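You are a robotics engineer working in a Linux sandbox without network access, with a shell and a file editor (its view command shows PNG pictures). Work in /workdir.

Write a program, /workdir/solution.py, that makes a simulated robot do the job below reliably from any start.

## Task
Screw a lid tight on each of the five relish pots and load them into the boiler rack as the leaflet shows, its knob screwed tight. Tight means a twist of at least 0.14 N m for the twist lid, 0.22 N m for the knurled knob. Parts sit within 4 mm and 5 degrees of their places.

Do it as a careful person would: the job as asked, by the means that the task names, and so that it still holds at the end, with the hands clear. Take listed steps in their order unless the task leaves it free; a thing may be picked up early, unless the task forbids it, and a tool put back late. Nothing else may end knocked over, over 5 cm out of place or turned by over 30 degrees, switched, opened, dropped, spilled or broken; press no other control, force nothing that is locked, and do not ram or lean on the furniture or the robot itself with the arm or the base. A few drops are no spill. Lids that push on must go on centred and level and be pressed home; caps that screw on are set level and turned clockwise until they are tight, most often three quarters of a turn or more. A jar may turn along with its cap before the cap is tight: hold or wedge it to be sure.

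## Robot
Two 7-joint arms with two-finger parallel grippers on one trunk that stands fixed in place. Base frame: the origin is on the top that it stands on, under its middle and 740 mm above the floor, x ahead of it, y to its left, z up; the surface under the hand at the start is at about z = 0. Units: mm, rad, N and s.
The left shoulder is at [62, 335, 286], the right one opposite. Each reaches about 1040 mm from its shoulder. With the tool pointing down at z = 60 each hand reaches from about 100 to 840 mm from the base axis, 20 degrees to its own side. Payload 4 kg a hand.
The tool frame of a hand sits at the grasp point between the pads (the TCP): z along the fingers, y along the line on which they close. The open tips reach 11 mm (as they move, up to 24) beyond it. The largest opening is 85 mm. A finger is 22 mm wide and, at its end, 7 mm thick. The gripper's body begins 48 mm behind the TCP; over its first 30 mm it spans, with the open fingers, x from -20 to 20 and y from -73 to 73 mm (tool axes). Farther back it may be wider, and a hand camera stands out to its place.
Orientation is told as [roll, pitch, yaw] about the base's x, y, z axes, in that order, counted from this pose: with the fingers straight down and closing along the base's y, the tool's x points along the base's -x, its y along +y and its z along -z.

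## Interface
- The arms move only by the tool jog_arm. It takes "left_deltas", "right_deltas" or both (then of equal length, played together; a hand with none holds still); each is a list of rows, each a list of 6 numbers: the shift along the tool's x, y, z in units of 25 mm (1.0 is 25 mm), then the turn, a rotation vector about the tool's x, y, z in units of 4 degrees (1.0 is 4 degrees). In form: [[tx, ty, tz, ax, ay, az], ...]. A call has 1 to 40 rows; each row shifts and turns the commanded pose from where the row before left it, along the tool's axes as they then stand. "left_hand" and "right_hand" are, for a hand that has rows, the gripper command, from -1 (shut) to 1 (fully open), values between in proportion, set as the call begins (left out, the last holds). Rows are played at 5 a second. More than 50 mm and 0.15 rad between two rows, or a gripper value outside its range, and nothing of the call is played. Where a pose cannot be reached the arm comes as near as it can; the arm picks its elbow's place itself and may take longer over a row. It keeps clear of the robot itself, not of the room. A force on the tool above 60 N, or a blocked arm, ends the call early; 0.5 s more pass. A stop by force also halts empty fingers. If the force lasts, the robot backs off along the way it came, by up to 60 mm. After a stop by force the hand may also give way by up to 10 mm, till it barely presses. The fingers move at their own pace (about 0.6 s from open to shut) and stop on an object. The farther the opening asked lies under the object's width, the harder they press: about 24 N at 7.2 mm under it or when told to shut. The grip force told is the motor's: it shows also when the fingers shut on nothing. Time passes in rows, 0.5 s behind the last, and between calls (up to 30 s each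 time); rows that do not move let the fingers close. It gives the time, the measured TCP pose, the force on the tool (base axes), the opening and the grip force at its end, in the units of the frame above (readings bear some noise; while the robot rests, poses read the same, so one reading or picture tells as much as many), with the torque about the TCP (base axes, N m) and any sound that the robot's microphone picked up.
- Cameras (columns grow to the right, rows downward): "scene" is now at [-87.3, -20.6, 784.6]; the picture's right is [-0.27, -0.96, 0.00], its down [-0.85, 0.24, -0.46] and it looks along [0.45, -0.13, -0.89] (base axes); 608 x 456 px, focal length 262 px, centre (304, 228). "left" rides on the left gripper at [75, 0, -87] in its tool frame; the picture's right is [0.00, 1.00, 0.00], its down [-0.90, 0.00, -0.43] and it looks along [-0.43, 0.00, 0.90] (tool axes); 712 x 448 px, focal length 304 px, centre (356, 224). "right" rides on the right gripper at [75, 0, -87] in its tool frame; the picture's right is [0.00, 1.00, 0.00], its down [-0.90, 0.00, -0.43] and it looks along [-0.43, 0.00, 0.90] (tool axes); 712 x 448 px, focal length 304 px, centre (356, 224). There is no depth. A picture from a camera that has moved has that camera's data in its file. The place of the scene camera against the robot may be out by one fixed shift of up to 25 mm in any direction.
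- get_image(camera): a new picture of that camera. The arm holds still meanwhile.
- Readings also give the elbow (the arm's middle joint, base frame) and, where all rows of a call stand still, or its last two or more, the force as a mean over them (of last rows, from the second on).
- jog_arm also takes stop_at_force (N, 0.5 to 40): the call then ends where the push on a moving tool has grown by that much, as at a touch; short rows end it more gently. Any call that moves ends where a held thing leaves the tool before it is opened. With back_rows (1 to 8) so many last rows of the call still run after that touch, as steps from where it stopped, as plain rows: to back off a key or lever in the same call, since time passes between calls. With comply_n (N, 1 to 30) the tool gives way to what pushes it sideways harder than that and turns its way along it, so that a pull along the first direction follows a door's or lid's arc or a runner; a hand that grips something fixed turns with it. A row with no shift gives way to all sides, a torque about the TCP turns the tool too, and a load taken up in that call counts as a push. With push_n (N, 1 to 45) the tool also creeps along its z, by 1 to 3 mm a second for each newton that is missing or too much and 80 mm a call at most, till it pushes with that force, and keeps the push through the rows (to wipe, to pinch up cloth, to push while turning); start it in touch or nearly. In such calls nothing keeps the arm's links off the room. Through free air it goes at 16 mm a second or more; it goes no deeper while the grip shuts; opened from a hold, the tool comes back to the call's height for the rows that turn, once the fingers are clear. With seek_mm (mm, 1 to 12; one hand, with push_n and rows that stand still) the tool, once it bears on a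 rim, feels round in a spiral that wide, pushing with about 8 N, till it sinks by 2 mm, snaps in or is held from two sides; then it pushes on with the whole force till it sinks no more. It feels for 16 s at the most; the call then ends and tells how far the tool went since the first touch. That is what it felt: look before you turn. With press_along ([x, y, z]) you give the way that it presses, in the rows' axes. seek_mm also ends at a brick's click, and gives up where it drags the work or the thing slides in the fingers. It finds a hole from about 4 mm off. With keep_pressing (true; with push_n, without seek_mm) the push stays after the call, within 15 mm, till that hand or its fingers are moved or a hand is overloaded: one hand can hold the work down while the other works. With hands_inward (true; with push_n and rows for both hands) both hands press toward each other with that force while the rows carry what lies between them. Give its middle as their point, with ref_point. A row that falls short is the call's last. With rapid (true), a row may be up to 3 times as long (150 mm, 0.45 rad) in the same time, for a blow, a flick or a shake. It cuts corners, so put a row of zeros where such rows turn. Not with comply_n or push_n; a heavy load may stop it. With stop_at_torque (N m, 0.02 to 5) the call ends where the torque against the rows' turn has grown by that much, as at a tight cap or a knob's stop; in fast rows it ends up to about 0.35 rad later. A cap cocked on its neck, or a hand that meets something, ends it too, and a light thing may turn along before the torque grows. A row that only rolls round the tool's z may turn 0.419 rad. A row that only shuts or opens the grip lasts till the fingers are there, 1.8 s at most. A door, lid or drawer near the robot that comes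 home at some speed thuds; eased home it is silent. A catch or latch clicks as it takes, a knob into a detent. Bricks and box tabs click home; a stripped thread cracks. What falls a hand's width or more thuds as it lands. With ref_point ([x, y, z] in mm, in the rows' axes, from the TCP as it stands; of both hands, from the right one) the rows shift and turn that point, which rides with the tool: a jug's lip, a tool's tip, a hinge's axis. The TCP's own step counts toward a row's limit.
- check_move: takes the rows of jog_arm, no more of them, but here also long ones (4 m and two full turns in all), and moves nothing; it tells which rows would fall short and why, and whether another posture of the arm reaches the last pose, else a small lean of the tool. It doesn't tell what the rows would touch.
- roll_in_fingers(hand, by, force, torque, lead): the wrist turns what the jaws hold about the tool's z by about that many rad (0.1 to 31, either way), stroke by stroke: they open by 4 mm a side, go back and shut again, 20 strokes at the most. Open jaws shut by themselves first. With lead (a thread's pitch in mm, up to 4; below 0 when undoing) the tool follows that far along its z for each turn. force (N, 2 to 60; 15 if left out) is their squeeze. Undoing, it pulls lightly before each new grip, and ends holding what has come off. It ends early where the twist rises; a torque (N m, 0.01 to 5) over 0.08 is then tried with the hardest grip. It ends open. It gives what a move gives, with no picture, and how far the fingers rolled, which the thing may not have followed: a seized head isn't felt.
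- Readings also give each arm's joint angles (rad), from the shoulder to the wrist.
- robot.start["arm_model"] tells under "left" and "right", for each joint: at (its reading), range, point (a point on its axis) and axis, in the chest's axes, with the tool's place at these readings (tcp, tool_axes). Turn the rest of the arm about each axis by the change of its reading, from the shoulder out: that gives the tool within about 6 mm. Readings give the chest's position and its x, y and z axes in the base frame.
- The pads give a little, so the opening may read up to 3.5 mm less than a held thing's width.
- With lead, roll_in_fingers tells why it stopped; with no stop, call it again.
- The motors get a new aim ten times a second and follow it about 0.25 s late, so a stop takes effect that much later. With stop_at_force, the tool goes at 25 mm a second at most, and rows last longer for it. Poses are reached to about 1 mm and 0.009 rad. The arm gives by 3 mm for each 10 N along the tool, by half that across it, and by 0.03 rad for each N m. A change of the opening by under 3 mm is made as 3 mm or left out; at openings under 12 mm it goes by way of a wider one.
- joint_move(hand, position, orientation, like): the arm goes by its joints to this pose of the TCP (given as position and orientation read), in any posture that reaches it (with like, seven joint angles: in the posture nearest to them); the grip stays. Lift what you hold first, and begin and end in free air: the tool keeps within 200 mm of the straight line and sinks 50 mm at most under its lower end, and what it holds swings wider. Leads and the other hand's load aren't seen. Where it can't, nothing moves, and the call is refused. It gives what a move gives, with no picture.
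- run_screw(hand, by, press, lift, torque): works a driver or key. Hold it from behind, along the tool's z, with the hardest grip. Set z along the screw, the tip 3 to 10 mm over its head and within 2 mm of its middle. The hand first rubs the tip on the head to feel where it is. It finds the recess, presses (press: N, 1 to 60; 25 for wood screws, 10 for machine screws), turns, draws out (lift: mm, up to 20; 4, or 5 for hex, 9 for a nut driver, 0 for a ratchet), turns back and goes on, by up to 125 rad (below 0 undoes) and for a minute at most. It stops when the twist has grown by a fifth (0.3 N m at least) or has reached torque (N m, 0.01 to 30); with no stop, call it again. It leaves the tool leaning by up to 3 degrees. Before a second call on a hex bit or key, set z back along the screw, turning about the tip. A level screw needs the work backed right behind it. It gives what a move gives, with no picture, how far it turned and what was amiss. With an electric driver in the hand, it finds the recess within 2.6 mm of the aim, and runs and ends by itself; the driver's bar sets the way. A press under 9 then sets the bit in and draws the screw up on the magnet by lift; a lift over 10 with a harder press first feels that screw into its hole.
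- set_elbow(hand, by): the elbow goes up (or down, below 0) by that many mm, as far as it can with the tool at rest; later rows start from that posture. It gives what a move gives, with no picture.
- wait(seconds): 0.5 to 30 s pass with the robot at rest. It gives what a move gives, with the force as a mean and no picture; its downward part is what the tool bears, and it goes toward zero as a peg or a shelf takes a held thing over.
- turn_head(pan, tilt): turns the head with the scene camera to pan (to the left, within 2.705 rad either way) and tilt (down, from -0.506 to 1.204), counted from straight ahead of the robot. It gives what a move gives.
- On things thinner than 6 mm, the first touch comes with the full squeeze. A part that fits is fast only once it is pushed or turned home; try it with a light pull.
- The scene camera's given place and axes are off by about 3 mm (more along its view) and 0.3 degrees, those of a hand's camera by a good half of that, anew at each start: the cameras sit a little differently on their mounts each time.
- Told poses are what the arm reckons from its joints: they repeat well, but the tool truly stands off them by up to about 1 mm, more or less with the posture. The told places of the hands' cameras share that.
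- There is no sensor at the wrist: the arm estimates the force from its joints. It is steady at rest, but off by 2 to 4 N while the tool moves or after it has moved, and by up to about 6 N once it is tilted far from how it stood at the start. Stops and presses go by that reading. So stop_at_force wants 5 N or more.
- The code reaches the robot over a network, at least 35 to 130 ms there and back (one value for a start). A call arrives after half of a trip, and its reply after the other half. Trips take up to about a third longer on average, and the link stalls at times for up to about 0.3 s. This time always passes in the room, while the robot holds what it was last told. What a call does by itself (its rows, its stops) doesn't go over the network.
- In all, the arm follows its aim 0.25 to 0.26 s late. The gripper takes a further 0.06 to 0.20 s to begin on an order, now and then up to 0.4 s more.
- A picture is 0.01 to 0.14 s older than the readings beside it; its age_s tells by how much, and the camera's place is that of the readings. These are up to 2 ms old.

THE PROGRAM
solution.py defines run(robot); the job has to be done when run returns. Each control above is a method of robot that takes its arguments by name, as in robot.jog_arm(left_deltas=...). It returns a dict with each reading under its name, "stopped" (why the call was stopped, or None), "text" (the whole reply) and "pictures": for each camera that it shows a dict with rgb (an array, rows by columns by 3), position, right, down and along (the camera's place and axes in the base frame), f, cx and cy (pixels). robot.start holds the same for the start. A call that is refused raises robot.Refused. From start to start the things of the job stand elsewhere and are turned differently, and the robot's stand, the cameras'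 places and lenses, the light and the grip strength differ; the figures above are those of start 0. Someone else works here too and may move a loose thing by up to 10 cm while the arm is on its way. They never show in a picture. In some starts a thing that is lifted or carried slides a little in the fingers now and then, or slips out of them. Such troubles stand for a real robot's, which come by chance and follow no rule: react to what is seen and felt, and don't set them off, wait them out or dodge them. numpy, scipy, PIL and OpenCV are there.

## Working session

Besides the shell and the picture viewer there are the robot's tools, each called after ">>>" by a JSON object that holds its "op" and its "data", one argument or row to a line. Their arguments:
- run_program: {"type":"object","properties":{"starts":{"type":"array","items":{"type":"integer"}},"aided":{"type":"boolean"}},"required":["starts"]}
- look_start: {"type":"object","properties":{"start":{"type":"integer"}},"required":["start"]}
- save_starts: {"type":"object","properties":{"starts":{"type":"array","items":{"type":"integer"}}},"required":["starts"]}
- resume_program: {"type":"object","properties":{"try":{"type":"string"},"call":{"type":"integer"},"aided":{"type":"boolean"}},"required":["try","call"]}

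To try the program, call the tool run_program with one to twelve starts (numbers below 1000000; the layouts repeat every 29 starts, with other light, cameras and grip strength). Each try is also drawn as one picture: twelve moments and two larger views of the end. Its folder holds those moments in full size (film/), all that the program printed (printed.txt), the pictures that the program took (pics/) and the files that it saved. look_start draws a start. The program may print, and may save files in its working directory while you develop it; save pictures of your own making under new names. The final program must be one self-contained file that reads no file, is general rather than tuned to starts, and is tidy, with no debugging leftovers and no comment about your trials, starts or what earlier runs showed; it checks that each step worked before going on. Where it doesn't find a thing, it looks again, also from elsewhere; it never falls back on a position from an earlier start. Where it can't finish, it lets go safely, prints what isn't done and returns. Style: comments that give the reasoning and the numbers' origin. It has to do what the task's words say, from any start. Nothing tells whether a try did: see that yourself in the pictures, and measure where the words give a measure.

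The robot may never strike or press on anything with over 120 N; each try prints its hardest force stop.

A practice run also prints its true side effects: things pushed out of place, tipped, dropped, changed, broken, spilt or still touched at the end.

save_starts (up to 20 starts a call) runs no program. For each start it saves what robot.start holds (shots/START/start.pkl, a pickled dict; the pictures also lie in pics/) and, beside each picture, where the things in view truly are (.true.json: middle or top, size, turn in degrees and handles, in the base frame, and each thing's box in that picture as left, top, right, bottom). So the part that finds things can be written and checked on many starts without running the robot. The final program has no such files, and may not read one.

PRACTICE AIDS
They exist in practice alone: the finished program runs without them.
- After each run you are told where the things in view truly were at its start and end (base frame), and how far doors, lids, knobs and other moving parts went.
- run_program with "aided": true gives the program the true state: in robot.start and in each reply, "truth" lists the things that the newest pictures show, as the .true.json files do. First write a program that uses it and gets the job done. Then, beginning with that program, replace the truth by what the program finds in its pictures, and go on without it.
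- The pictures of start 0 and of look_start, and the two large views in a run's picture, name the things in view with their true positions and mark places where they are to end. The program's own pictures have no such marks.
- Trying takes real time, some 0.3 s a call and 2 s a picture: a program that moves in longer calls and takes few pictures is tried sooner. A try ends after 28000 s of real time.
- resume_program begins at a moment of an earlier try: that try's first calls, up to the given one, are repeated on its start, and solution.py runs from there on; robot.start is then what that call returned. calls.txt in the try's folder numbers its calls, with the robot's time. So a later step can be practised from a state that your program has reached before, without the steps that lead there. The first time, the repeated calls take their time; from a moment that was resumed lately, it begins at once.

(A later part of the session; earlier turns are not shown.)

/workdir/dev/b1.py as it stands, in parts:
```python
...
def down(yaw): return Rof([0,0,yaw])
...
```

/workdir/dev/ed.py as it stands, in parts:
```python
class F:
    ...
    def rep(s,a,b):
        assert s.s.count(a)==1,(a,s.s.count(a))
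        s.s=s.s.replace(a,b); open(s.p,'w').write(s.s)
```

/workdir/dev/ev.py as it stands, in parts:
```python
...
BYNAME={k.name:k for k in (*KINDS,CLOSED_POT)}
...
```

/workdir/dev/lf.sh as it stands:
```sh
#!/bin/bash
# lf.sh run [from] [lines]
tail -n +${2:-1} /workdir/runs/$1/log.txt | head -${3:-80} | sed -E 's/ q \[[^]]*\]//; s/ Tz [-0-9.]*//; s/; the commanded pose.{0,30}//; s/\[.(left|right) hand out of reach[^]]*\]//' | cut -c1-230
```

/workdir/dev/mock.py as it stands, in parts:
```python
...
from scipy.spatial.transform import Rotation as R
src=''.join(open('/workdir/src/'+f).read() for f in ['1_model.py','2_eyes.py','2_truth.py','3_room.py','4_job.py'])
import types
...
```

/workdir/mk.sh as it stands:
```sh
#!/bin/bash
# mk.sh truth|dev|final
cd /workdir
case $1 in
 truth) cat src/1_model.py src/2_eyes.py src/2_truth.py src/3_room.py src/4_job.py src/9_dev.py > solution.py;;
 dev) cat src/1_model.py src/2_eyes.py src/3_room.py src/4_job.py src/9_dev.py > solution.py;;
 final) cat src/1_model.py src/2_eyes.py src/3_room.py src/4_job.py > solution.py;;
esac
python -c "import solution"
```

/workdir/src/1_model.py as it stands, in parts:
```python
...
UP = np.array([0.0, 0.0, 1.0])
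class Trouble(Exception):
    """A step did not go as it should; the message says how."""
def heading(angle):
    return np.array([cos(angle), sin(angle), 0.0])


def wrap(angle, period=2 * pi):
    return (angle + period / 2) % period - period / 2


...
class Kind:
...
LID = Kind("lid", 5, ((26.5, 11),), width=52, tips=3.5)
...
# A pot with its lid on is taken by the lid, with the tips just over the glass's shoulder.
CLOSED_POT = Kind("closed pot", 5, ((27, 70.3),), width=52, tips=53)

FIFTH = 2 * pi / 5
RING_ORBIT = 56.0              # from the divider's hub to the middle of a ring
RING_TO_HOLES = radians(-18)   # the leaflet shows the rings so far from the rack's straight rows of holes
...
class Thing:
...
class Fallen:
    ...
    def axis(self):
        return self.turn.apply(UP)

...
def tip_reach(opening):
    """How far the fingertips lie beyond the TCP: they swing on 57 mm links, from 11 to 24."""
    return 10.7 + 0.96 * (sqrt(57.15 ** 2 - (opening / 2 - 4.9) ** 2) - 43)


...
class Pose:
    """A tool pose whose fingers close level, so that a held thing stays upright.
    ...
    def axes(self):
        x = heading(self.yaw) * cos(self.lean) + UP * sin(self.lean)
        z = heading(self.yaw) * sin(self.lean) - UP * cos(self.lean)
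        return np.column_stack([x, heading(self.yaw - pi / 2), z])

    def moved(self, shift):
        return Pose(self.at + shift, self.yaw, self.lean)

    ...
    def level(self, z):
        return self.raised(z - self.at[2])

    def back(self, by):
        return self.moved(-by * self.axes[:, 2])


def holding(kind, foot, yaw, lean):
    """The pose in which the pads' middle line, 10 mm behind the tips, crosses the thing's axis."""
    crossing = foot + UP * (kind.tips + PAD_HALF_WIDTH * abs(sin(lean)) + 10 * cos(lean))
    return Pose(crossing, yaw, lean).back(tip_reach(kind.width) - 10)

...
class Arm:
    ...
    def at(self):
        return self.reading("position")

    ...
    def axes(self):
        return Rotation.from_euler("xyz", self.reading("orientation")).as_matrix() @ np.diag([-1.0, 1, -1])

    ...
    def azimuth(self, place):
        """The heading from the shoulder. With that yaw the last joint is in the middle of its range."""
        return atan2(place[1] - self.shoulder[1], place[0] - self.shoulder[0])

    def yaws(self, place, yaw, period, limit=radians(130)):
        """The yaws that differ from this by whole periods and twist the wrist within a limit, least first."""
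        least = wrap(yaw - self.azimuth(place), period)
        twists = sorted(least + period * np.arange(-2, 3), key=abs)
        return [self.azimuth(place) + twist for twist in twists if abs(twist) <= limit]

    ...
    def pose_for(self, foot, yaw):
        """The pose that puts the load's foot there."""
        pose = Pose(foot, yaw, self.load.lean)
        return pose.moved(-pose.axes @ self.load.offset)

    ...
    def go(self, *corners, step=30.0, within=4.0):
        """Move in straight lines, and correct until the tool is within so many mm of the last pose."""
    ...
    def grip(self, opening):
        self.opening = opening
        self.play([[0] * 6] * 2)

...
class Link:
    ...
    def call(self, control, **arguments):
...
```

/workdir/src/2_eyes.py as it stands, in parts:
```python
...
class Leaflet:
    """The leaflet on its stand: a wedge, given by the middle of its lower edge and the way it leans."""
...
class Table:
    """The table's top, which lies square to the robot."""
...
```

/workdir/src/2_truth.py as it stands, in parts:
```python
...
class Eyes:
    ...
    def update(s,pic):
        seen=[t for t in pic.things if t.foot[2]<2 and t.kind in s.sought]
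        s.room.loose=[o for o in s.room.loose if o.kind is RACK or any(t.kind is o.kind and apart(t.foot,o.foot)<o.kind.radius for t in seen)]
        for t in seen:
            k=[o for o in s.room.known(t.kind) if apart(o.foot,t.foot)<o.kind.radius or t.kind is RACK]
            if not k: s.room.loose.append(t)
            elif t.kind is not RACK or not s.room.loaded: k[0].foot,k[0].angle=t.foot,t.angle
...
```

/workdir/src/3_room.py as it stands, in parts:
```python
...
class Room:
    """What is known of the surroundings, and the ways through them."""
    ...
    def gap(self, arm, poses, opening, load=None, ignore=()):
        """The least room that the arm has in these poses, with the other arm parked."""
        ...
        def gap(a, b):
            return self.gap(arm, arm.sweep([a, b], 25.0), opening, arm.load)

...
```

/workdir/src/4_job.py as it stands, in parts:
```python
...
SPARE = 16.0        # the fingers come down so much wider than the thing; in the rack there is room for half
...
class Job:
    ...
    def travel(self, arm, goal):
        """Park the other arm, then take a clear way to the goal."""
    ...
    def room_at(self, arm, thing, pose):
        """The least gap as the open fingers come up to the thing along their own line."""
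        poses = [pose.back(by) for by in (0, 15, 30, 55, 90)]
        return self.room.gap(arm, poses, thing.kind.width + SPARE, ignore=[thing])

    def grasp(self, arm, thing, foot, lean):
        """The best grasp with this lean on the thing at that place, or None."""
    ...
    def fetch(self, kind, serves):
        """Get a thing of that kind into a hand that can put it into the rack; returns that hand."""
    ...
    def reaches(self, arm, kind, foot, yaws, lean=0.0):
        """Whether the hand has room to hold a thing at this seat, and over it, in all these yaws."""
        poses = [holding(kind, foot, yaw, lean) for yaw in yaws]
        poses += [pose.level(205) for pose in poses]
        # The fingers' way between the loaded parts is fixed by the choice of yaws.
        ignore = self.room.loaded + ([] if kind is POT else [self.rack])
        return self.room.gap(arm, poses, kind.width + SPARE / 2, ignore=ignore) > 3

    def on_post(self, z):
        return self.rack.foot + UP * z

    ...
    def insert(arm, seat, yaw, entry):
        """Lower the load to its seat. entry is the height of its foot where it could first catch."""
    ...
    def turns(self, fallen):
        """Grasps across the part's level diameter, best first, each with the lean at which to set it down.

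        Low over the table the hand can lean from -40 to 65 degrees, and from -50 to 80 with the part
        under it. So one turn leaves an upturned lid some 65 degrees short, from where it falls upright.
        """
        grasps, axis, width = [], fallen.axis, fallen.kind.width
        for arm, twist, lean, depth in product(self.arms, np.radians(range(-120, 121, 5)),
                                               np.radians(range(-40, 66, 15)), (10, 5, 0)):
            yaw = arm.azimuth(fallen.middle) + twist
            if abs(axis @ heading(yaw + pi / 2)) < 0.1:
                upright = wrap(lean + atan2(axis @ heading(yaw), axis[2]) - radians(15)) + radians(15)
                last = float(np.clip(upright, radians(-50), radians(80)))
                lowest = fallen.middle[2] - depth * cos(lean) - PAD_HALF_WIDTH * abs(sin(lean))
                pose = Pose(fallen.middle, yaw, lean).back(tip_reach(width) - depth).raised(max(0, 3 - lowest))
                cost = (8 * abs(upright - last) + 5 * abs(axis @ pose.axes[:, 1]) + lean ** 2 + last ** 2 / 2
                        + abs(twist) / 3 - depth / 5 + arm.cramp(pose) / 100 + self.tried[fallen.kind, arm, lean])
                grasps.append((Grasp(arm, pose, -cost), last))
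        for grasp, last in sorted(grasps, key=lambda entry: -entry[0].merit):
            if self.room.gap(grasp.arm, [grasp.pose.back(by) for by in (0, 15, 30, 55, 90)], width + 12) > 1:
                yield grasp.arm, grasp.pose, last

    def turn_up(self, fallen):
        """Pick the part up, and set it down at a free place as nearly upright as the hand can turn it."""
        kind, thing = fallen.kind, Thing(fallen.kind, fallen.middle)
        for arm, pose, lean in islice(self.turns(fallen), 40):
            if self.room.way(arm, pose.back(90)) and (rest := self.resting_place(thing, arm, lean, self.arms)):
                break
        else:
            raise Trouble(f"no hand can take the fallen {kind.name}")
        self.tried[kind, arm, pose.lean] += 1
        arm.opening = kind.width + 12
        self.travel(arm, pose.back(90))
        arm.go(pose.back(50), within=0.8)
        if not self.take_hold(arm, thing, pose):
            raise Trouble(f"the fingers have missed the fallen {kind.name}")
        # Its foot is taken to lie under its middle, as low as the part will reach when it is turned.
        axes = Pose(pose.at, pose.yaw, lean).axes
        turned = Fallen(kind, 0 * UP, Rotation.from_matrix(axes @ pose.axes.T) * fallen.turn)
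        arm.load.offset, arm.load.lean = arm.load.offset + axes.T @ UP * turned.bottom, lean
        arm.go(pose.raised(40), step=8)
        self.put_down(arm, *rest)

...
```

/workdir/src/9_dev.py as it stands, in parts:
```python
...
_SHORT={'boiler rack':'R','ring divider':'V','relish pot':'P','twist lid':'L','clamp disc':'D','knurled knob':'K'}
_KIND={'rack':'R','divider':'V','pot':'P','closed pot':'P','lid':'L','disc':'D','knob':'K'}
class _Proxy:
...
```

>>> {"op": "resume_program", "data": {
  "try": "026_start121",
  "call": 464,
  "aided": true
}}

```text
start 121: the program ran to its end; ended at 1224 s after 199 calls; force stops 0; side effects: none; picture: runs/034_start121/film.png
truly, at the start (base frame, mm): boiler rack middle [262.0, -22.0, 52.0], turned -89.0 degrees; relish pot middle [14.0, 104.0, 34.0], turned -132.0 degrees; relish pot middle [159.0, 209.0, 34.0], turned -73.0 degrees; relish pot middle [245.0, 246.0, 34.0], turned -16.0 degrees; relish pot middle [104.0, 84.0, 34.0], turned -67.0 degrees; relish pot middle [271.0, 121.0, 34.0], turned 89.0 degrees; clamp disc middle [401.0, 356.0, 9.0], turned 27.0 degrees; twist lid middle [85.0, -148.0, 6.0], turned -74.0 degrees; twist lid middle [82.0, -57.0, 6.0], turned -175.0 degrees; twist lid middle [402.0, -64.0, 6.0], turned -82.0 degrees; twist lid middle [271.0, -183.0, 6.0], turned 127.0 degrees; twist lid middle [366.0, -209.0, 6.0], turned 168.0 degrees; knurled knob middle [308.0, -285.0, 17.0], turned 75.0 degrees; leaflet middle [559.0, -47.0, 133.0], turned -87.0 degrees
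truly, at the end (base frame, mm): boiler rack middle [262.0, -22.0, 52.0], turned -89.0 degrees; ring divider middle [260.0, -26.0, 30.0], turned -17.0 degrees; relish pot middle [308.0, 14.0, 38.0], turned 0.0 degrees; relish pot middle [245.0, -74.0, 38.0], turned -52.0 degrees; relish pot middle [307.0, -53.0, 38.0], turned -134.0 degrees; relish pot middle [205.0, -23.0, 38.0], turned -82.0 degrees; relish pot middle [242.0, 32.0, 38.0], turned 158.0 degrees; clamp disc middle [262.0, -21.0, 84.0], turned -43.0 degrees; twist lid middle [308.0, 14.0, 69.0], turned 50.0 degrees; twist lid middle [245.0, -74.0, 69.0], turned 153.0 degrees; twist lid middle [242.0, 32.0, 69.0], turned 169.0 degrees; twist lid middle [205.0, -23.0, 69.0], turned 103.0 degrees; twist lid middle [307.0, -53.0, 69.0], turned 91.0 degrees; knurled knob middle [262.0, -22.0, 110.0], turned -149.0 degrees
The rack is loaded.
```

```bash
cd /workdir && grep -n "=====\|>>>\|FALLEN" runs/034_start121/log.txt | cut -c1-260; dev/lf.sh 034_start121 21 40 | cut -c1-190
```

```text
1:===== clearing up call 0 real 0 cpu 0
17:===== retrieving a part call 10 real 48 cpu 1
27:    FALLEN lid True at [113.0, -124.0, 10.0] [1.0, 0.91, 0.01] middle [106.2, -124.7, 5.2] tilt 179 way 48 bottom -0.0 cpu 1 [([105.0, -126.0, 6.0], 0)]
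34:===== setting the lids call 29 real 115 cpu 5
59:===== lifting a pot to tighten its lid call 50 real 219 cpu 6
69:===== tightening a lid call 58 real 246 cpu 7
89:===== seating a pot call 79 real 341 cpu 7
104:===== setting the disc call 90 real 393 cpu 8
130:===== setting the knob call 111 real 484 cpu 10
154:===== tightening the knob call 133 real 598 cpu 11
219:>>> The rack is loaded.
220:===== end call 198 real 1055 cpu 12
15 PIC left retrieve/find_fallen/look_round/look
17 836.9 l  _fallen/look_round/travel/take_way dz1 a-89  [156.8, -119.8, 174.3] F [-1.1, -0.2, -2.6] w 85.2 0.1   
18 PIC left retrieve/find_fallen/look_round/look
20 844.5 l  _fallen/look_round/travel/take_way dz1 a174  [69.5, -128.8, 174.2] F [-2.4, -0.1, -1.7] w 85.2 0.1   
21 846.1 l set_e k_round/travel/take_way/lift_elbow dz0 a0 {'by': 300} [69.4, -128.7, 174.3] F [-2.0, 0.1, -1.6] w 85.2 0.0   
22 PIC left retrieve/find_fallen/look_round/look
    FALLEN lid True at [113.0, -124.0, 10.0] [1.0, 0.91, 0.01] middle [106.2, -124.7, 5.2] tilt 179 way 48 bottom -0.0 cpu 1 [([105.0, -126.0, 6.0], 0)]
24 852.5 l  ieve/feels_upright/travel/take_way dz24 a-88  [106.6, -125.6, 153.8] F [-1.2, 0.0, -2.2] w 85.2 0.1   
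25 854.3 l  retrieve/feels_upright/grip dz0 a0 {'left_hand': -1.0} [106.6, -125.6, 153.6] F [-1.2, -0.1, -2.3] w 0.0 32.0   
26 856.1 l  retrieve/feels_upright/go dz105 a0  [106.3, -125.0, 48.7] F [-3.6, -0.5, -1.3] w 0.0 31.4   L(105,-126,0 y-73 t0)
27 858.7 l  retrieve/feels_upright/feel dz21 a0 {'stop_at_force': 7} [106.5, -124.8, 35.0] F [-0.8, -0.2, 0.9] w 0.0 30.1 STOP stopped in row 10 (left hand): the force on the tool changed by
28 860.0 l  retrieve/feels_upright/feel dz7 a0 {'stop_at_force': 7} [106.5, -125.1, 35.0] F [-0.9, -0.9, 0.9] w 0.0 29.8 STOP stopped in row 3 (left hand): the force on the tool changed by a
29 862.0 l  retrieve/feels_upright/go dz-119 a0  [106.6, -124.7, 154.0] F [-2.2, 0.1, -1.2] w 0.0 32.5   
===== setting the lids call 29 real 115 cpu 5
31 865.1 l  set_lid/fetch/pick/travel/take_way dz0 a-0 {'left_hand': 1.0} [106.6, -124.6, 153.9] F [-2.1, 0.0, -1.2] w 85.2 0.1   
32 PIC left set_lid/fetch/pick/look
    MEAS lid True like 3.18 moved [0.0, 0.0] err [1.2, 1.9, 0.0] yaw -73.0 tilt 0.0
33 867.4 l  set_lid/fetch/pick/go dz108 a-0 {'left_hand': 0.6} [105.6, -124.2, 45.1] F [-0.7, -1.0, -1.4] w 68.4 0.0   L(105,-126,0 y-73 t0)
34 PIC left set_lid/fetch/pick/look
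    MEAS lid True like 3.27 moved [-0.1, -0.6] err [1.1, 1.2, 0.0] yaw -73.0 tilt 0.0
35 869.5 l  set_lid/fetch/pick/take_hold/feel dz21 a0 {'stop_at_force': 7} [105.7, -123.7, 23.6] F [-1.7, -0.7, -1.6] w 68.4 0.0   L(105,-126,0 y-73 t0)
36 871.4 l  set_lid/fetch/pick/take_hold/grip dz0 a0 {'left_hand': -1.0} [105.7, -123.7, 23.8] F [-1.7, -0.7, -1.6] w 51.6 39.6   L(106,-126,0 y-73 t0)
37 873.1 l  set_lid/fetch/pick/go dz-15 a0  [106.5, -124.2, 38.5] F [-3.2, -0.3, -2.9] w 51.6 39.5   L(106,-126,15 y-73 t0)
39 878.8 l  set_lid/bring/travel/take_way dz-166 a-112  [305.3, 13.4, 204.7] F [-2.5, -0.6, -1.1] w 51.6 40.0   
40 PIC left set_lid/bring/look_at_rack/look
    LOAD lid True slid [0.0, 0.0, 0.0] err [-1.3, -0.2, -0.1] yaw 38.0 tilt 0.0
    RACK True [0.46, 0.46] moved [0.9, -0.9] err [0.2, 1.1, 0.0] yaw -89.0 tilt 0.0
    MEAS pot True like 0.97 moved [0.2, 0.8] err [0.8, 1.0, -0.0] yaw 169.0 tilt 0.0
41 881.1 l  set_lid/insert/go dz102 a-0  [306.4, 13.2, 103.1] F [-0.8, -2.5, -2.1] w 51.6 39.3   P(306,13,4 y169 t0) L(308,14,79 y38 t0)
42 882.2 l  set_lid/insert/go dz0 a-0  [306.4, 13.2, 103.1] F [-1.2, -1.9, -2.1] w 51.6 39.7   P(306,13,4 y169 t0) L(308,14,79 y39 t0)
43 883.5 l  set_lid/insert/go dz0 a0  [306.4, 13.2, 103.1] F [-1.2, -1.9, -2.1] w 51.6 39.6   P(306,13,4 y169 t0) L(308,14,79 y39 t0)
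44 884.6 l  set_lid/insert/go dz0 a0  [306.4, 13.6, 103.0] F [-0.7, -1.8, -1.8] w 51.6 40.1   P(306,13,4 y169 t0) L(308,14,79 y39 t0)
45 887.0 l  set_lid/insert/feel dz16 a-0 {'stop_at_force': 7} [305.8, 13.3, 90.2] F [-2.3, -1.5, -0.8] w 51.6 39.7 STOP stopped in row 8 (left hand): the force on the tool changed by as much
46 888.6 l  set_lid/press dz0 a0 {'push_n': 6} [306.0, 13.3, 90.2] F [-4.9, -1.7, 5.9] w 51.6 40.0   P(307,14,4 y169 t1) L(307,14,66 y39 t1)
47 893.6 l  set_lid/spin dz0 a170 {'push_n': 6} [308.0, 12.1, 87.3] F [0.6, -2.9, 6.0] w 51.6 39.3   P(306,10,4 y157 t0) L(306,11,63 y-131 t0)
48 894.4 l  set_lid/ease dz-2 a0  [307.6, 12.1, 87.3] F [0.4, -3.3, 2.6] w 51.6 39.4   P(306,11,4 y157 t1) L(306,11,63 y-131 t1)
49 896.0 l  set_lid/grip dz0 a0 {'left_hand': 0.41} [307.7, 12.2, 87.2] F [-0.9, -0.6, -0.9] w 60.8 0.1   P(306,10,4 y157 t0) L(306,10,63 y-131 t0)
50 897.8 l  set_lid/go dz-97 a-0  [306.2, 13.5, 182.0] F [-1.5, 1.5, -3.3] w 60.8 0.0   
===== lifting a pot to tighten its lid call 50 real 219 cpu 6
52 899.8 l  lift_out/travel/take_way dz-8 a-1  [307.0, 13.6, 190.5] F [-0.9, -0.7, -2.3] w 60.8 0.1   
```

```bash
cd /workdir && dev/lf.sh 034_start121 1 20 | cut -c1-200; dev/lf.sh 033_start121 1 11 | cut -c1-200; sed -n 462,467p runs/034_start121/calls.txt; sed -n 462,467p runs/033_start121/calls.txt
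```

```text
===== clearing up call 0 real 0 cpu 0
2 815.5 l  put_aside/put_down/travel/take_way dz161 a112  [105.9, -123.9, 45.8] F [-1.1, 0.3, -2.8] w 50.4 33.2   L(106,-126,16 y-73 t0)
3 818.4 l  recover/put_aside/put_down/feel dz24 a0 {'stop_at_force': 7} [105.7, -123.0, 29.8] F [-2.5, -0.8, -0.9] w 50.4 33.1 STOP stopped in row 11 (left hand): the force on the tool changed by as m
4 819.8 l  recover/put_aside/put_down/feel dz9 a0 {'stop_at_force': 7} [105.8, -124.0, 29.9] F [-1.4, -0.1, -1.1] w 50.4 33.6 STOP stopped in row 3 (left hand): the force on the tool changed by as muc
5 821.0 l  recover/put_aside/put_down/feel dz9 a0 {'stop_at_force': 7} [105.7, -123.9, 29.9] F [-1.9, -0.5, -0.8] w 50.4 33.5 STOP stopped in row 3 (left hand): the force on the tool changed by as muc
6 822.2 l  ver/put_aside/put_down/let_go/grip dz0 a0 {'left_hand': 0.6} [105.7, -123.9, 29.8] F [-1.9, -0.6, -1.3] w 68.0 0.2   L(105,-126,0 y-73 t0)
7 824.0 l  recover/put_aside/put_down/go dz-90 a-0  [106.1, -123.6, 120.0] F [-2.0, -0.7, -1.7] w 68.0 0.0   L(105,-126,0 y-73 t0)
9 827.1 l  recover/take_stock/travel/take_way dz-80 a-24  [259.6, -22.0, 200.9] F [-1.7, -1.1, -1.0] w 68.0 0.1   
10 PIC left recover/take_stock/look_at_rack/look
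    RACK True [0.46, 0.46] moved [1.3, 1.5] err [-0.8, 2.0, 0.0] yaw -89.0 tilt 0.0
    MEAS pot False like 0.00 moved [0.0, 0.0] err [0.6, 1.8, -0.0] yaw 158.0 tilt 0.0
    MEAS pot False like 0.00 moved [0.0, 0.0] err [0.3, 1.6, -0.0] yaw -82.0 tilt 0.0
    MEAS pot False like 0.00 moved [0.0, 0.0] err [0.2, 1.3, -0.0] yaw -51.0 tilt 0.0
    MEAS pot False like 0.00 moved [0.0, 0.0] err [0.3, 1.2, -0.0] yaw -134.0 tilt 0.0
    MEAS closed pot False like 0.00 moved [0.0, 0.0] err [-0.3, 1.0, -0.0] yaw 169.0 tilt 0.0
    MEAS disc False like 0.01 moved [0.0, 0.0] err [-139.8, -376.0, 75.0] yaw 27.0 tilt 0.0
===== retrieving a part call 10 real 48 cpu 1
11 828.7 l  retrieve/find_fallen/grip dz0 a0 {'left_hand': 1.0} [259.6, -22.0, 200.7] F [-1.8, -1.1, -1.1] w 85.2 0.0   
12 PIC left retrieve/find_fallen/look
14 832.0 l  _fallen/look_round/travel/take_way dz20 a23  [113.1, -124.4, 179.8] F [-1.5, 0.4, -1.2] w 85.2 0.1   
===== clearing up call 0 real 0 cpu 1
1 809.2 l  recover/grip dz0 a0 {'left_hand': -0.81} [255.3, -26.4, 194.6] F [-0.9, 0.5, -0.8] w 8.0 0.1   
3 812.7 l  recover/take_stock/travel/take_way dz-5 a59  [259.8, -22.1, 199.8] F [-0.2, -1.1, -2.5] w 8.0 0.1   
4 PIC left recover/take_stock/look_at_rack/look
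    RACK True [0.44, 0.45] moved [1.7, 1.5] err [-0.4, 2.0, 0.0] yaw -89.0 tilt 0.0
    MEAS pot False like 0.00 moved [0.0, 0.0] err [1.2, 1.9, -0.0] yaw 158.0 tilt 0.0
    MEAS pot False like -0.00 moved [0.0, 0.0] err [0.6, 1.8, -0.0] yaw -82.0 tilt 0.0
    MEAS pot False like 0.00 moved [0.0, 0.0] err [0.4, 1.4, -0.0] yaw -51.0 tilt 0.0
    MEAS pot False like 0.00 moved [0.0, 0.0] err [0.6, 1.1, -0.0] yaw -134.0 tilt 0.0
    MEAS closed pot False like 0.00 moved [0.0, 0.0] err [0.2, 0.9, -0.0] yaw 169.0 tilt 0.0
    MEAS disc False like 0.01 moved [0.0, 0.0] err [-139.4, -376.0, 75.0] yaw 27.0 tilt 0.0
462 803.5 s jog_arm
463 803.8 s check_move
464 809.6 s jog_arm
465 810.1 s check_move
466 815.5 s jog_arm
467 818.4 s jog_arm
462 803.5 s jog_arm
463 803.8 s check_move
464 808.0 s jog_arm
465 809.2 s jog_arm
466 809.5 s check_move
467 812.7 s jog_arm
```

```bash
cd /workdir && python dev/mkres.py 033_start121 4 110; tail -2 solution.py | cut -c1-100
```

```text
_STATE={'n': 4, 'table': [[-100.0, -630.0], [780.0, 590.0]], 'leaflet': [[459.5, -54.375, 0.0], 0.06
_LIMIT=110
```

>>> {"op": "resume_program", "data": {
  "try": "033_start121",
  "call": 468,
  "aided": true
}}

```text
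start 121: the program ran to its end; ended at 1037 s after 157 calls; force stops 0; side effects: none; picture: runs/035_start121/film.png
truly, at the start (base frame, mm): boiler rack middle [262.0, -22.0, 52.0], turned -89.0 degrees; relish pot middle [14.0, 104.0, 34.0], turned -132.0 degrees; relish pot middle [159.0, 209.0, 34.0], turned -73.0 degrees; relish pot middle [245.0, 246.0, 34.0], turned -16.0 degrees; relish pot middle [104.0, 84.0, 34.0], turned -67.0 degrees; relish pot middle [271.0, 121.0, 34.0], turned 89.0 degrees; clamp disc middle [401.0, 356.0, 9.0], turned 27.0 degrees; twist lid middle [85.0, -148.0, 6.0], turned -74.0 degrees; twist lid middle [82.0, -57.0, 6.0], turned -175.0 degrees; twist lid middle [402.0, -64.0, 6.0], turned -82.0 degrees; twist lid middle [271.0, -183.0, 6.0], turned 127.0 degrees; twist lid middle [366.0, -209.0, 6.0], turned 168.0 degrees; knurled knob middle [308.0, -285.0, 17.0], turned 75.0 degrees; leaflet middle [559.0, -47.0, 133.0], turned -87.0 degrees
truly, at the end (base frame, mm): boiler rack middle [262.0, -22.0, 52.0], turned -89.0 degrees; ring divider middle [260.0, -28.0, 30.0], turned -16.0 degrees; relish pot middle [306.0, 13.0, 38.0], turned 169.0 degrees; relish pot middle [245.0, -75.0, 38.0], turned -51.0 degrees; relish pot middle [307.0, -53.0, 38.0], turned -134.0 degrees; relish pot middle [205.0, -23.0, 38.0], turned -82.0 degrees; relish pot middle [242.0, 31.0, 38.0], turned 158.0 degrees; clamp disc middle [401.0, 356.0, 9.0], turned 27.0 degrees; twist lid middle [244.0, -21.0, 58.0], turned -75.0 degrees; twist lid middle [245.0, -75.0, 69.0], turned 153.0 degrees; twist lid middle [242.0, 31.0, 69.0], turned 169.0 degrees; twist lid middle [205.0, -23.0, 69.0], turned 103.0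 degrees; twist lid middle [307.0, -53.0, 69.0], turned 91.0 degrees; knurled knob middle [308.0, -285.0, 17.0], turned 75.0 degrees; leaflet middle [559.0, -47.0, 133.0], turned -87.0 degrees
retrieving a part: no hand can take the fallen lid
retrieving a part: no hand can take the fallen lid
retrieving a part: no hand can take the fallen lid
```

```bash
cd /workdir && grep -n "=====\|>>>\|FALLEN\|END" runs/035_start121/log.txt | cut -c1-360; ls runs/035_start121/pics | head -5;  python - <<'E'
import cv2,numpy as np,glob
fs=sorted(glob.glob('runs/035_start121/pics/*_left.png'))[:4]
ims=[cv2.imread(f) for f in fs]
ims=[cv2.resize(i[60:380,170:550],None,fx=1.3,fy=1.3) for i in ims]
cv2.imwrite('v/a.png',np.vstack([np.hstack(ims[:2]),np.hstack(ims[2:])]))
E
```

```text
1:===== retrieving a part call 0 real 0 cpu 0
36:    FALLEN lid True at [244.0, -24.0, 75.0] [0.43, 0.82, 0.24] middle [233.0, -21.4, 69.3] tilt 121 way -42 bottom 44.7 cpu 4 [([244.0, -21.0, 58.0], 106)]
37:>>> retrieving a part: no hand can take the fallen lid
38:===== clearing up call 50 real 119 cpu 10
48:===== retrieving a part call 53 real 134 cpu 11
83:    FALLEN lid True at [244.0, -24.0, 75.0] [0.66, 0.79, 0.04] middle [241.9, -20.0, 59.2] tilt 112 way -1 bottom 33.3 cpu 3 [([244.0, -21.0, 58.0], 106)]
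84:>>> retrieving a part: no hand can take the fallen lid
85:===== clearing up call 103 real 240 cpu 19
95:===== retrieving a part call 106 real 254 cpu 20
130:    FALLEN lid True at [244.0, -24.0, 75.0] [0.64, 0.8, 0.07] middle [241.5, -20.7, 58.5] tilt 113 way -3 bottom 32.8 cpu 3 [([244.0, -21.0, 58.0], 106)]
131:>>> retrieving a part: no hand can take the fallen lid
132:===== clearing up call 156 real 375 cpu 29
133:===== end call 156 real 375 cpu 29
134:END R(262,-22,0 y-89 t0) V(260,-28,4 y-16 t0) P(306,13,4 y169 t0) P(245,-75,4 y-51 t0) P(307,-53,4 y-134 t0) P(205,-23,4 y-82 t0) P(242,31,4 y158 t0) D(401,356,0 y27 t0) L(244,-21,21 y-75 t106) L(245,-75,63 y153 t0) L(242,31,63 y169 t0) L(205,-23,63 y103 t0) L(307,-53,63 y91 t0) K(308,-285,0 y75 t0)
517_left.json
517_left.png
519_left.json
519_left.png
521_scene.json
```

View /workdir/v/a.png

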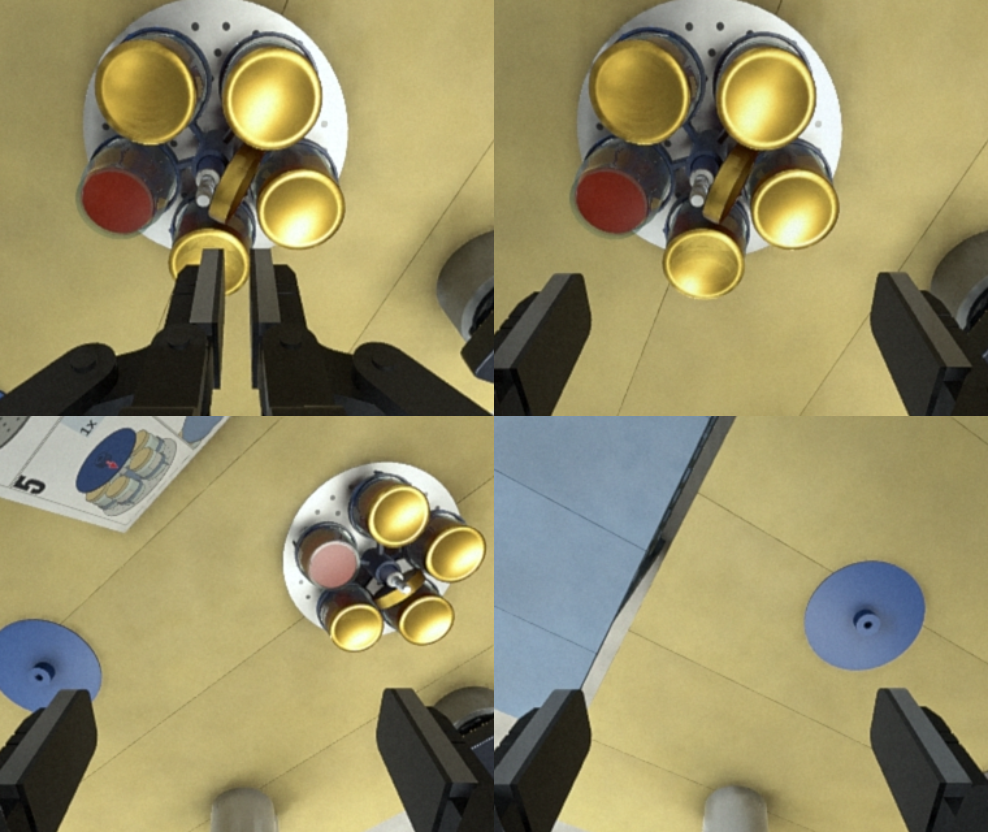

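```bash
cd /workdir && cat > dev/pinch.py <<'E'
import sys,json; sys.path.insert(0,'/workdir/dev')
from ev import *
d=[json.loads(l) for l in open('/workdir/runs/035_start121/states.jsonl')][-1]
class L: readings={}
for h,sd in(('left',1),('right',-1)):
    az=-sd*radians(10); L.readings.update({h+'_position':[60+380*cos(az),330*sd+380*sin(az),400],h+'_orientation':[0,0,wrap(az+pi)],h+'_grip_width':85,h+'_joint angles':[0]*7})
arms=[Arm(L,'left'),Arm(L,'right')]; r=Room(arms)
T=lambda t:Thing(BYNAME[t[0]],np.array(t[1]),*t[2:])
r.table=Table(*d['table']); r.leaflet=Leaflet(np.array(d['leaflet'][0]),d['leaflet'][1]); r.loose=list(map(T,d['loose'])); r.loaded=list(map(T,d['loaded']))
print([(t.kind.name,t.foot.round(1).tolist()) for t in r.loose+r.loaded])
for m,tilt,way in (([241.9,-20,59.2],112,-1),([233.1,-21.1,77.5],131,-176)):
    m=np.array(m); a=heading(radians(way))*sin(radians(tilt))+UP*cos(radians(tilt))
    out=[]
    for arm in arms:
        for yaw in arm.yaws(m,radians(way)+pi/2,pi):
            u=np.cross(a,heading(yaw)); u*=np.sign(u[2])
            for s,lean,depth in product(range(-20,21,4),np.radians([-20,0,20]),(16,12,9,6)):
                near=max(abs(s)-11,0)
                tips=m+s*heading(yaw)+(sqrt(26**2-near**2)-depth)*u
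                pose=Pose(tips,yaw,lean).back(tip_reach(11))
                g=r.gap(arm,[pose.back(b) for b in (0,15,30,55,90)],22)
                out.append((round(g,1),arm.name,s,round(np.degrees(lean)),depth))
    for dp in (16,12,9,6): print(dp,sorted([o for o in out if o[-1]==dp],reverse=True)[:4])
    out=[]
    for arm in arms:
        for yaw in arm.yaws(m,radians(way),pi):
            for lean,depth in product(np.radians(range(-40,66,15)),(10,5,0)):
                pose=Pose(m,yaw,lean).back(tip_reach(52)-depth)
                out.append((round(r.gap(arm,[pose.back(b) for b in (0,15,30,55,90)],64),1),arm.name,round(np.degrees(lean)),depth))
    print('diam',sorted(out,reverse=True)[:4])
E
python dev/pinch.py
```

```text
[('rack', [261.2, -20.0, 0.0]), ('disc', [401.5, 359.6, 0.0]), ('knob', [307.2, -283.4, 0.0]), ('divider', [261.2, -20.0, 4.0]), ('pot', [305.7, 14.0, 4.0]), ('closed pot', [242.6, 32.8, 4.0]), ('closed pot', [205.3, -21.4, 4.0]), ('closed pot', [245.2, -73.7, 4.0]), ('closed pot', [307.3, -51.8, 4.0])]
16 [(np.float64(-2.2), 'right', 16, -20, 16), (np.float64(-2.2), 'left', -16, 20, 16), (np.float64(-2.6), 'right', -20, 20, 16), (np.float64(-2.6), 'left', 20, -20, 16)]
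12 [(np.float64(-0.4), 'right', -16, 20, 12), (np.float64(-0.4), 'left', 16, -20, 12), (np.float64(-1.1), 'right', 16, -20, 12), (np.float64(-1.1), 'left', -16, 20, 12)]
9 [(np.float64(-0.1), 'right', -20, 0, 9), (np.float64(-0.1), 'left', 20, 0, 9), (np.float64(-0.3), 'right', -16, 20, 9), (np.float64(-0.3), 'left', 16, -20, 9)]
6 [(np.float64(2.0), 'right', -20, 0, 6), (np.float64(2.0), 'left', 20, 0, 6), (np.float64(1.3), 'right', 20, 0, 6), (np.float64(1.3), 'left', -20, 0, 6)]
diam [(np.float64(-12.4), 'right', 5, 0), (np.float64(-12.4), 'right', 5, 0), (np.float64(-12.4), 'left', 5, 0), (np.float64(-12.4), 'left', 5, 0)]
16 [(np.float64(9.8), 'right', 20, 0, 16), (np.float64(9.8), 'left', -20, 0, 16), (np.float64(9.1), 'right', -20, 0, 16), (np.float64(9.1), 'left', 20, 0, 16)]
12 [(np.float64(12.2), 'right', 20, 0, 12), (np.float64(12.2), 'left', -20, 0, 12), (np.float64(10.9), 'right', -20, 0, 12), (np.float64(10.9), 'left', 20, 0, 12)]
9 [(np.float64(13.5), 'right', 20, 0, 9), (np.float64(13.5), 'left', -20, 0, 9), (np.float64(13.0), 'right', 16, -20, 9), (np.float64(13.0), 'left', -16, 20, 9)]
6 [(np.float64(15.3), 'right', 16, -20, 6), (np.float64(15.3), 'left', -16, 20, 6), (np.float64(15.0), 'right', 20, 0, 6), (np.float64(15.0), 'left', -20, 0, 6)]
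diam [(np.float64(5.2), 'right', 5, 0), (np.float64(5.2), 'right', 5, 0), (np.float64(5.2), 'left', 5, 0), (np.float64(5.2), 'left', 5, 0)]
```

```bash
cd /workdir && python - <<'E'
import sys; sys.path.insert(0,'dev')
from ed import F
f=F('1_model.py')
f.rep('''CLOSED_POT = Kind("closed pot", 5, ((27, 70.3),), width=52, tips=53)
''','''CLOSED_POT = Kind("closed pot", 5, ((27, 70.3),), width=52, tips=53)
# A lid that has fallen on its edge can be pinched by its faces.
LID_ON_EDGE = Kind("lid", 5, ((26.5, 53),), width=10, tips=42)
''')
f=F('4_job.py')
f.rep('''        """Grasps across the part's level diameter, best first, each with the lean at which to set it down.
''','''        """Grasps across the part's level diameter, best first: kind, arm, pose and the lean to set it down with.
''')
f.rep('''            if self.room.gap(grasp.arm, [grasp.pose.back(by) for by in (0, 15, 30, 55, 90)], width + 12) > 1:
                yield grasp.arm, grasp.pose, last

''','''            if self.room.gap(grasp.arm, grasp.pose.approach(), width + 12) > 1:
                yield fallen.kind, grasp.arm, grasp.pose, last

    def pinches(self, fallen):
        """The same for a lid that stands on edge between the pots: its top is pinched, if need be beside the stud."""
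        if fallen.kind is not LID or abs(fallen.axis[2]) > cos(radians(45)):
            return
        for depth, aside, arm in product((12, 9, 6), (0, 10, -10, 18, -18), self.arms):
            for yaw in arm.yaws(fallen.middle, atan2(*fallen.axis[1::-1]) + pi / 2, pi):
                upwards = np.cross(fallen.axis, heading(yaw))
                tips = fallen.middle + aside * heading(yaw) + (25 - depth) * upwards * np.sign(upwards[2])
                pose = Pose(tips, yaw).back(tip_reach(LID_ON_EDGE.width))
                # The stud is 3 mm thinner than the post whose radius it is given.
                if self.room.gap(arm, pose.approach(), LID_ON_EDGE.width + 12) > -1.5:
                    yield LID_ON_EDGE, arm, pose, 0.0

''')
f.rep('''        kind, thing = fallen.kind, Thing(fallen.kind, fallen.middle)
        for arm, pose, lean in islice(self.turns(fallen), 40):
            if self.room.way''','''        for kind, arm, pose, lean in chain(islice(self.turns(fallen), 40), islice(self.pinches(fallen), 10)):
            thing = Thing(kind, fallen.middle)
            if self.room.way''')
f.rep('''            raise Trouble(f"no hand can take the fallen {kind.name}")''','''            raise Trouble(f"no hand can take the fallen {fallen.kind.name}")''')
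f.rep('''        turned = Fallen(kind, 0 * UP, Rotation''','''        turned = Fallen(fallen.kind, 0 * UP, Rotation''')
f.rep('''        poses = [pose.back(by) for by in (0, 15, 30, 55, 90)]
        return self.room.gap(arm, poses, thing.kind.width + SPARE, ignore=[thing])''','''        return self.room.gap(arm, pose.approach(), thing.kind.width + SPARE, ignore=[thing])''')
f=F('1_model.py')
f.rep('''        return self.moved(-by * self.axes[:, 2])

''','''        return self.moved(-by * self.axes[:, 2])

    def approach(self):
        """Poses along the fingers' own line, closely enough spaced to check the way in."""
        return [self.back(by) for by in (0, 15, 30, 55, 90)]

''')
E
sed -i "s/_KIND={'rack'/_KIND={'rack'/" src/9_dev.py; python dev/mkres.py 033_start121 4 130; awk 'length>120' src/[1-4]_*.py | grep -v "^ *def patches(s\|^ *def fit_fallen(s" | head
```

```text
        s.room.loose=[o for o in s.room.loose if o.kind is RACK or any(t.kind is o.kind and apart(t.foot,o.foot)<o.kind.radius for t in seen)]
```

>>> {"op": "resume_program", "data": {
  "try": "033_start121",
  "call": 468,
  "aided": true
}}

```text
start 121: the program ran to its end; ended at 1045 s after 133 calls; force stops 0; side effects: none; picture: runs/036_start121/film.png
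truly, at the start (base frame, mm): boiler rack middle [262.0, -22.0, 52.0], turned -89.0 degrees; relish pot middle [14.0, 104.0, 34.0], turned -132.0 degrees; relish pot middle [159.0, 209.0, 34.0], turned -73.0 degrees; relish pot middle [245.0, 246.0, 34.0], turned -16.0 degrees; relish pot middle [104.0, 84.0, 34.0], turned -67.0 degrees; relish pot middle [271.0, 121.0, 34.0], turned 89.0 degrees; clamp disc middle [401.0, 356.0, 9.0], turned 27.0 degrees; twist lid middle [85.0, -148.0, 6.0], turned -74.0 degrees; twist lid middle [82.0, -57.0, 6.0], turned -175.0 degrees; twist lid middle [402.0, -64.0, 6.0], turned -82.0 degrees; twist lid middle [271.0, -183.0, 6.0], turned 127.0 degrees; twist lid middle [366.0, -209.0, 6.0], turned 168.0 degrees; knurled knob middle [308.0, -285.0, 17.0], turned 75.0 degrees; leaflet middle [559.0, -47.0, 133.0], turned -87.0 degrees
truly, at the end (base frame, mm): boiler rack middle [261.0, -22.0, 52.0], turned -88.0 degrees; ring divider middle [259.0, -27.0, 30.0], turned -17.0 degrees; relish pot middle [244.0, -76.0, 38.0], turned -52.0 degrees; relish pot middle [307.0, -54.0, 38.0], turned -130.0 degrees; relish pot middle [205.0, -22.0, 38.0], turned -81.0 degrees; relish pot middle [243.0, 31.0, 38.0], turned 155.0 degrees; clamp disc middle [261.0, -22.0, 84.0], turned -37.0 degrees; twist lid middle [306.0, 12.0, 69.0], turned -131.0 degrees; twist lid middle [244.0, -76.0, 69.0], turned 152.0 degrees; twist lid middle [243.0, 31.0, 69.0], turned 167.0 degrees; twist lid middle [205.0, -22.0, 69.0], turned 104.0 degrees; twist lid middle [307.0, -54.0, 69.0], turned 95.0 degrees; knurled knob middle [261.0, -22.0, 116.0], turned 8.0 degrees; leaflet middle [559.0, -47.0, 133.0], turned -87.0 degrees
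```

```bash
cd /workdir && grep -n "=====\|>>>\|FALLEN\|END" runs/036_start121/log.txt | cut -c1-260; dev/lf.sh 036_start121 1 14 | cut -c1-200
```

```text
1:===== retrieving a part call 0 real 0 cpu 0
12:    FALLEN lid True at [325.0, 228.0, 10.0] [1.0, 0.93, 0.03] middle [324.4, 228.0, 4.1] tilt 179 way 130 bottom -1.3 cpu 1 [([324.0, 226.0, 6.0], 0)]
20:===== setting the lids call 21 real 55 cpu 5
48:===== lifting a pot to tighten its lid call 45 real 129 cpu 6
61:===== tightening a lid call 56 real 161 cpu 7
83:===== seating a pot call 79 real 227 cpu 7
98:===== setting the disc call 90 real 264 cpu 8
123:===== setting the knob call 110 real 336 cpu 10
147:===== tightening the knob call 132 real 434 cpu 11
148:===== end call 132 real 434 cpu 11
149:END R(261,-22,0 y-88 t0) V(259,-27,4 y-17 t0) P(244,-76,4 y-52 t0) P(307,-54,4 y-130 t0) P(205,-22,4 y-81 t0) P(243,31,4 y155 t0) D(261,-22,75 y-37 t0) L(306,12,63 y-131 t0) L(244,-76,63 y152 t0) L(243,31,63 y167 t0) L(205,-22,63 y104 t0) L(307,-54,63 y95 
===== retrieving a part call 0 real 0 cpu 0
1 815.7 l  retrieve/find_fallen/grip dz0 a0 {'left_hand': 1.0} [306.0, 18.4, 212.1] F [-1.6, 0.2, -1.5] w 84.8 0.0  ['heard: thud'] 
2 PIC left retrieve/find_fallen/look
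4 819.0 l  _fallen/look_round/travel/take_way dz43 a-10  [365.7, 212.1, 173.6] F [-1.5, -2.0, -2.6] w 84.8 0.1   
5 PIC left retrieve/find_fallen/look_round/look
7 824.6 l  _fallen/look_round/travel/take_way dz11 a83  [368.0, 340.1, 129.7] F [-1.9, -1.7, 0.1] w 84.8 0.1   
8 825.9 l set_e k_round/travel/take_way/lift_elbow dz0 a0 {'by': 300} [368.2, 340.1, 129.7] F [-1.9, -0.8, -0.8] w 84.8 0.1   
9 PIC left retrieve/find_fallen/look_round/look
11 835.6 l  _fallen/look_round/travel/take_way dz-4 a-127  [281.6, 115.9, 131.5] F [-0.9, 0.1, -2.9] w 84.8 0.0   
12 837.3 l set_e k_round/travel/take_way/lift_elbow dz0 a0 {'by': 300} [281.7, 116.1, 131.6] F [1.5, 0.2, -2.7] w 84.8 0.1   
13 PIC left retrieve/find_fallen/look_round/look
    FALLEN lid True at [325.0, 228.0, 10.0] [1.0, 0.93, 0.03] middle [324.4, 228.0, 4.1] tilt 179 way 130 bottom -1.3 cpu 1 [([324.0, 226.0, 6.0], 0)]
15 844.6 l  ieve/feels_upright/travel/take_way dz19 a81  [324.6, 228.0, 153.8] F [-1.9, -0.3, -1.4] w 84.8 0.0   
16 846.2 l set_e upright/travel/take_way/lift_elbow dz0 a0 {'by': 300} [324.7, 228.1, 153.5] F [-2.5, 0.3, -1.8] w 84.8 0.0   
```

```bash
cd /workdir && cat > dev/harness.py <<'E'

_todo0=Job.to_do
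def _drop(self):
    kind,(r,ang,z,lean)=_DROPKIND,_DROPS.pop(0)
    arm=self.fetch(kind,lambda arm,lean:not lean and self.reaches(arm,kind,self.on_post(130),[arm.azimuth(self.rack.foot)]))
    az=arm.azimuth(self.rack.foot)
    p=arm.pose_for(self.rack.foot+r*heading(az+radians(ang))+UP*z,az)
    self.travel(arm,p.level(max(p.at[2],190))); arm.go(Pose(p.at,p.yaw,radians(lean)))
    arm.grip(85); self.link.call('wait',seconds=1.0)
    print('DROPPED',r,ang,z,lean); raise Trouble('dropped')
def _todo1(self):
    s=_todo0(self)
    if s and s[0][0] not in('clearing up','retrieving a part'):
        if not _DROPS: raise SystemExit
        return [('drop %d'%len(_DROPS),lambda:_drop(self))]
    return s
Job.to_do=_todo1
E
grep -n "=====" runs/034_start121/log.txt | head -4; sed -n 492,494p runs/034_start121/calls.txt;  grep -n "=====" runs/026_start121/log.txt | sed -n 22,30p; sed -n 450,454p runs/026_start121/calls.txt
```

```text
1:===== clearing up call 0 real 0 cpu 0
17:===== retrieving a part call 10 real 48 cpu 1
34:===== setting the lids call 29 real 115 cpu 5
59:===== lifting a pot to tighten its lid call 50 real 219 cpu 6
492 860.0 s jog_arm
493 862.0 s jog_arm
494 862.7 s check_move
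338:===== setting the lids call 291 real 1073 cpu 36
379:===== lifting a pot to tighten its lid call 328 real 1221 cpu 40
390:===== tightening a lid call 337 real 1248 cpu 40
413:===== seating a pot call 361 real 1352 cpu 41
428:===== setting the lids call 372 real 1409 cpu 42
454:===== lifting a pot to tighten its lid call 395 real 1514 cpu 44
465:===== tightening a lid call 404 real 1544 cpu 44
501:===== seating a pot call 441 real 1668 cpu 45
516:===== setting the lids call 452 real 1722 cpu 46
450 781.3 s jog_arm
451 783.9 s jog_arm
452 784.0 s get_image
453 784.9 s check_move
454 789.3 s jog_arm
```

```bash
cd /workdir && grep -n "===== setting the lids\|>>>" runs/030_start122/log.txt runs/030_start136/log.txt; wc -l runs/030_start122/calls.txt; tail -2 runs/030_start122/log.txt | cut -c1-200
```

```text
runs/030_start122/log.txt:190:>>> seating a pot: the left arm stopped in row 5 (left hand): the held thing left the tool; the commanded pose is now the measured one
runs/030_start122/log.txt:228:===== setting the lids call 178 real 609 cpu 28
runs/030_start122/log.txt:302:===== setting the lids call 243 real 880 cpu 32
runs/030_start122/log.txt:369:===== setting the lids call 301 real 1142 cpu 36
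runs/030_start122/log.txt:445:===== setting the lids call 368 real 1355 cpu 39
runs/030_start122/log.txt:482:>>> lifting a pot to tighten its lid: the left arm stopped in row 7 (left hand): the held thing left the tool; the commanded pose is now the measured one
runs/030_start122/log.txt:551:===== setting the lids call 454 real 1618 cpu 44
runs/030_start122/log.txt:757:>>> The rack is loaded.
runs/030_start136/log.txt:218:===== setting the lids call 183 real 662 cpu 24
runs/030_start136/log.txt:305:===== setting the lids call 261 real 972 cpu 29
runs/030_start136/log.txt:384:===== setting the lids call 331 real 1209 cpu 32
runs/030_start136/log.txt:469:===== setting the lids call 408 real 1496 cpu 35
runs/030_start136/log.txt:555:===== setting the lids call 485 real 1730 cpu 39
runs/030_start136/log.txt:814:>>> The rack is loaded.
643 runs/030_start122/calls.txt
===== end call 642 real 2441 cpu 52
END R(530,246,0 y2 t0) V(527,250,4 y-143 t0) P(497,290,4 y56 t0) P(563,291,4 y109 t0) P(531,189,4 y114 t0) P(476,227,4 y-154 t0) P(583,229,4 y-53 t0) D(529,245,75 y161 t0) L(531,189,63 y103 t0) L(583,
```

```bash
cd /workdir && python dev/mkres.py 030_start136 485 && cat dev/harness.py >> solution.py && cat >> solution.py <<'E'
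_DROPKIND=LID
_DROPS=[(56,20,175,0),(22,0,175,0),(40,140,175,0),(70,250,175,0),(30,90,125,30),(14,200,175,0),(20,300,125,45),(25,45,125,0)]
E
python -c "import solution"
```

```text
(no output)
```

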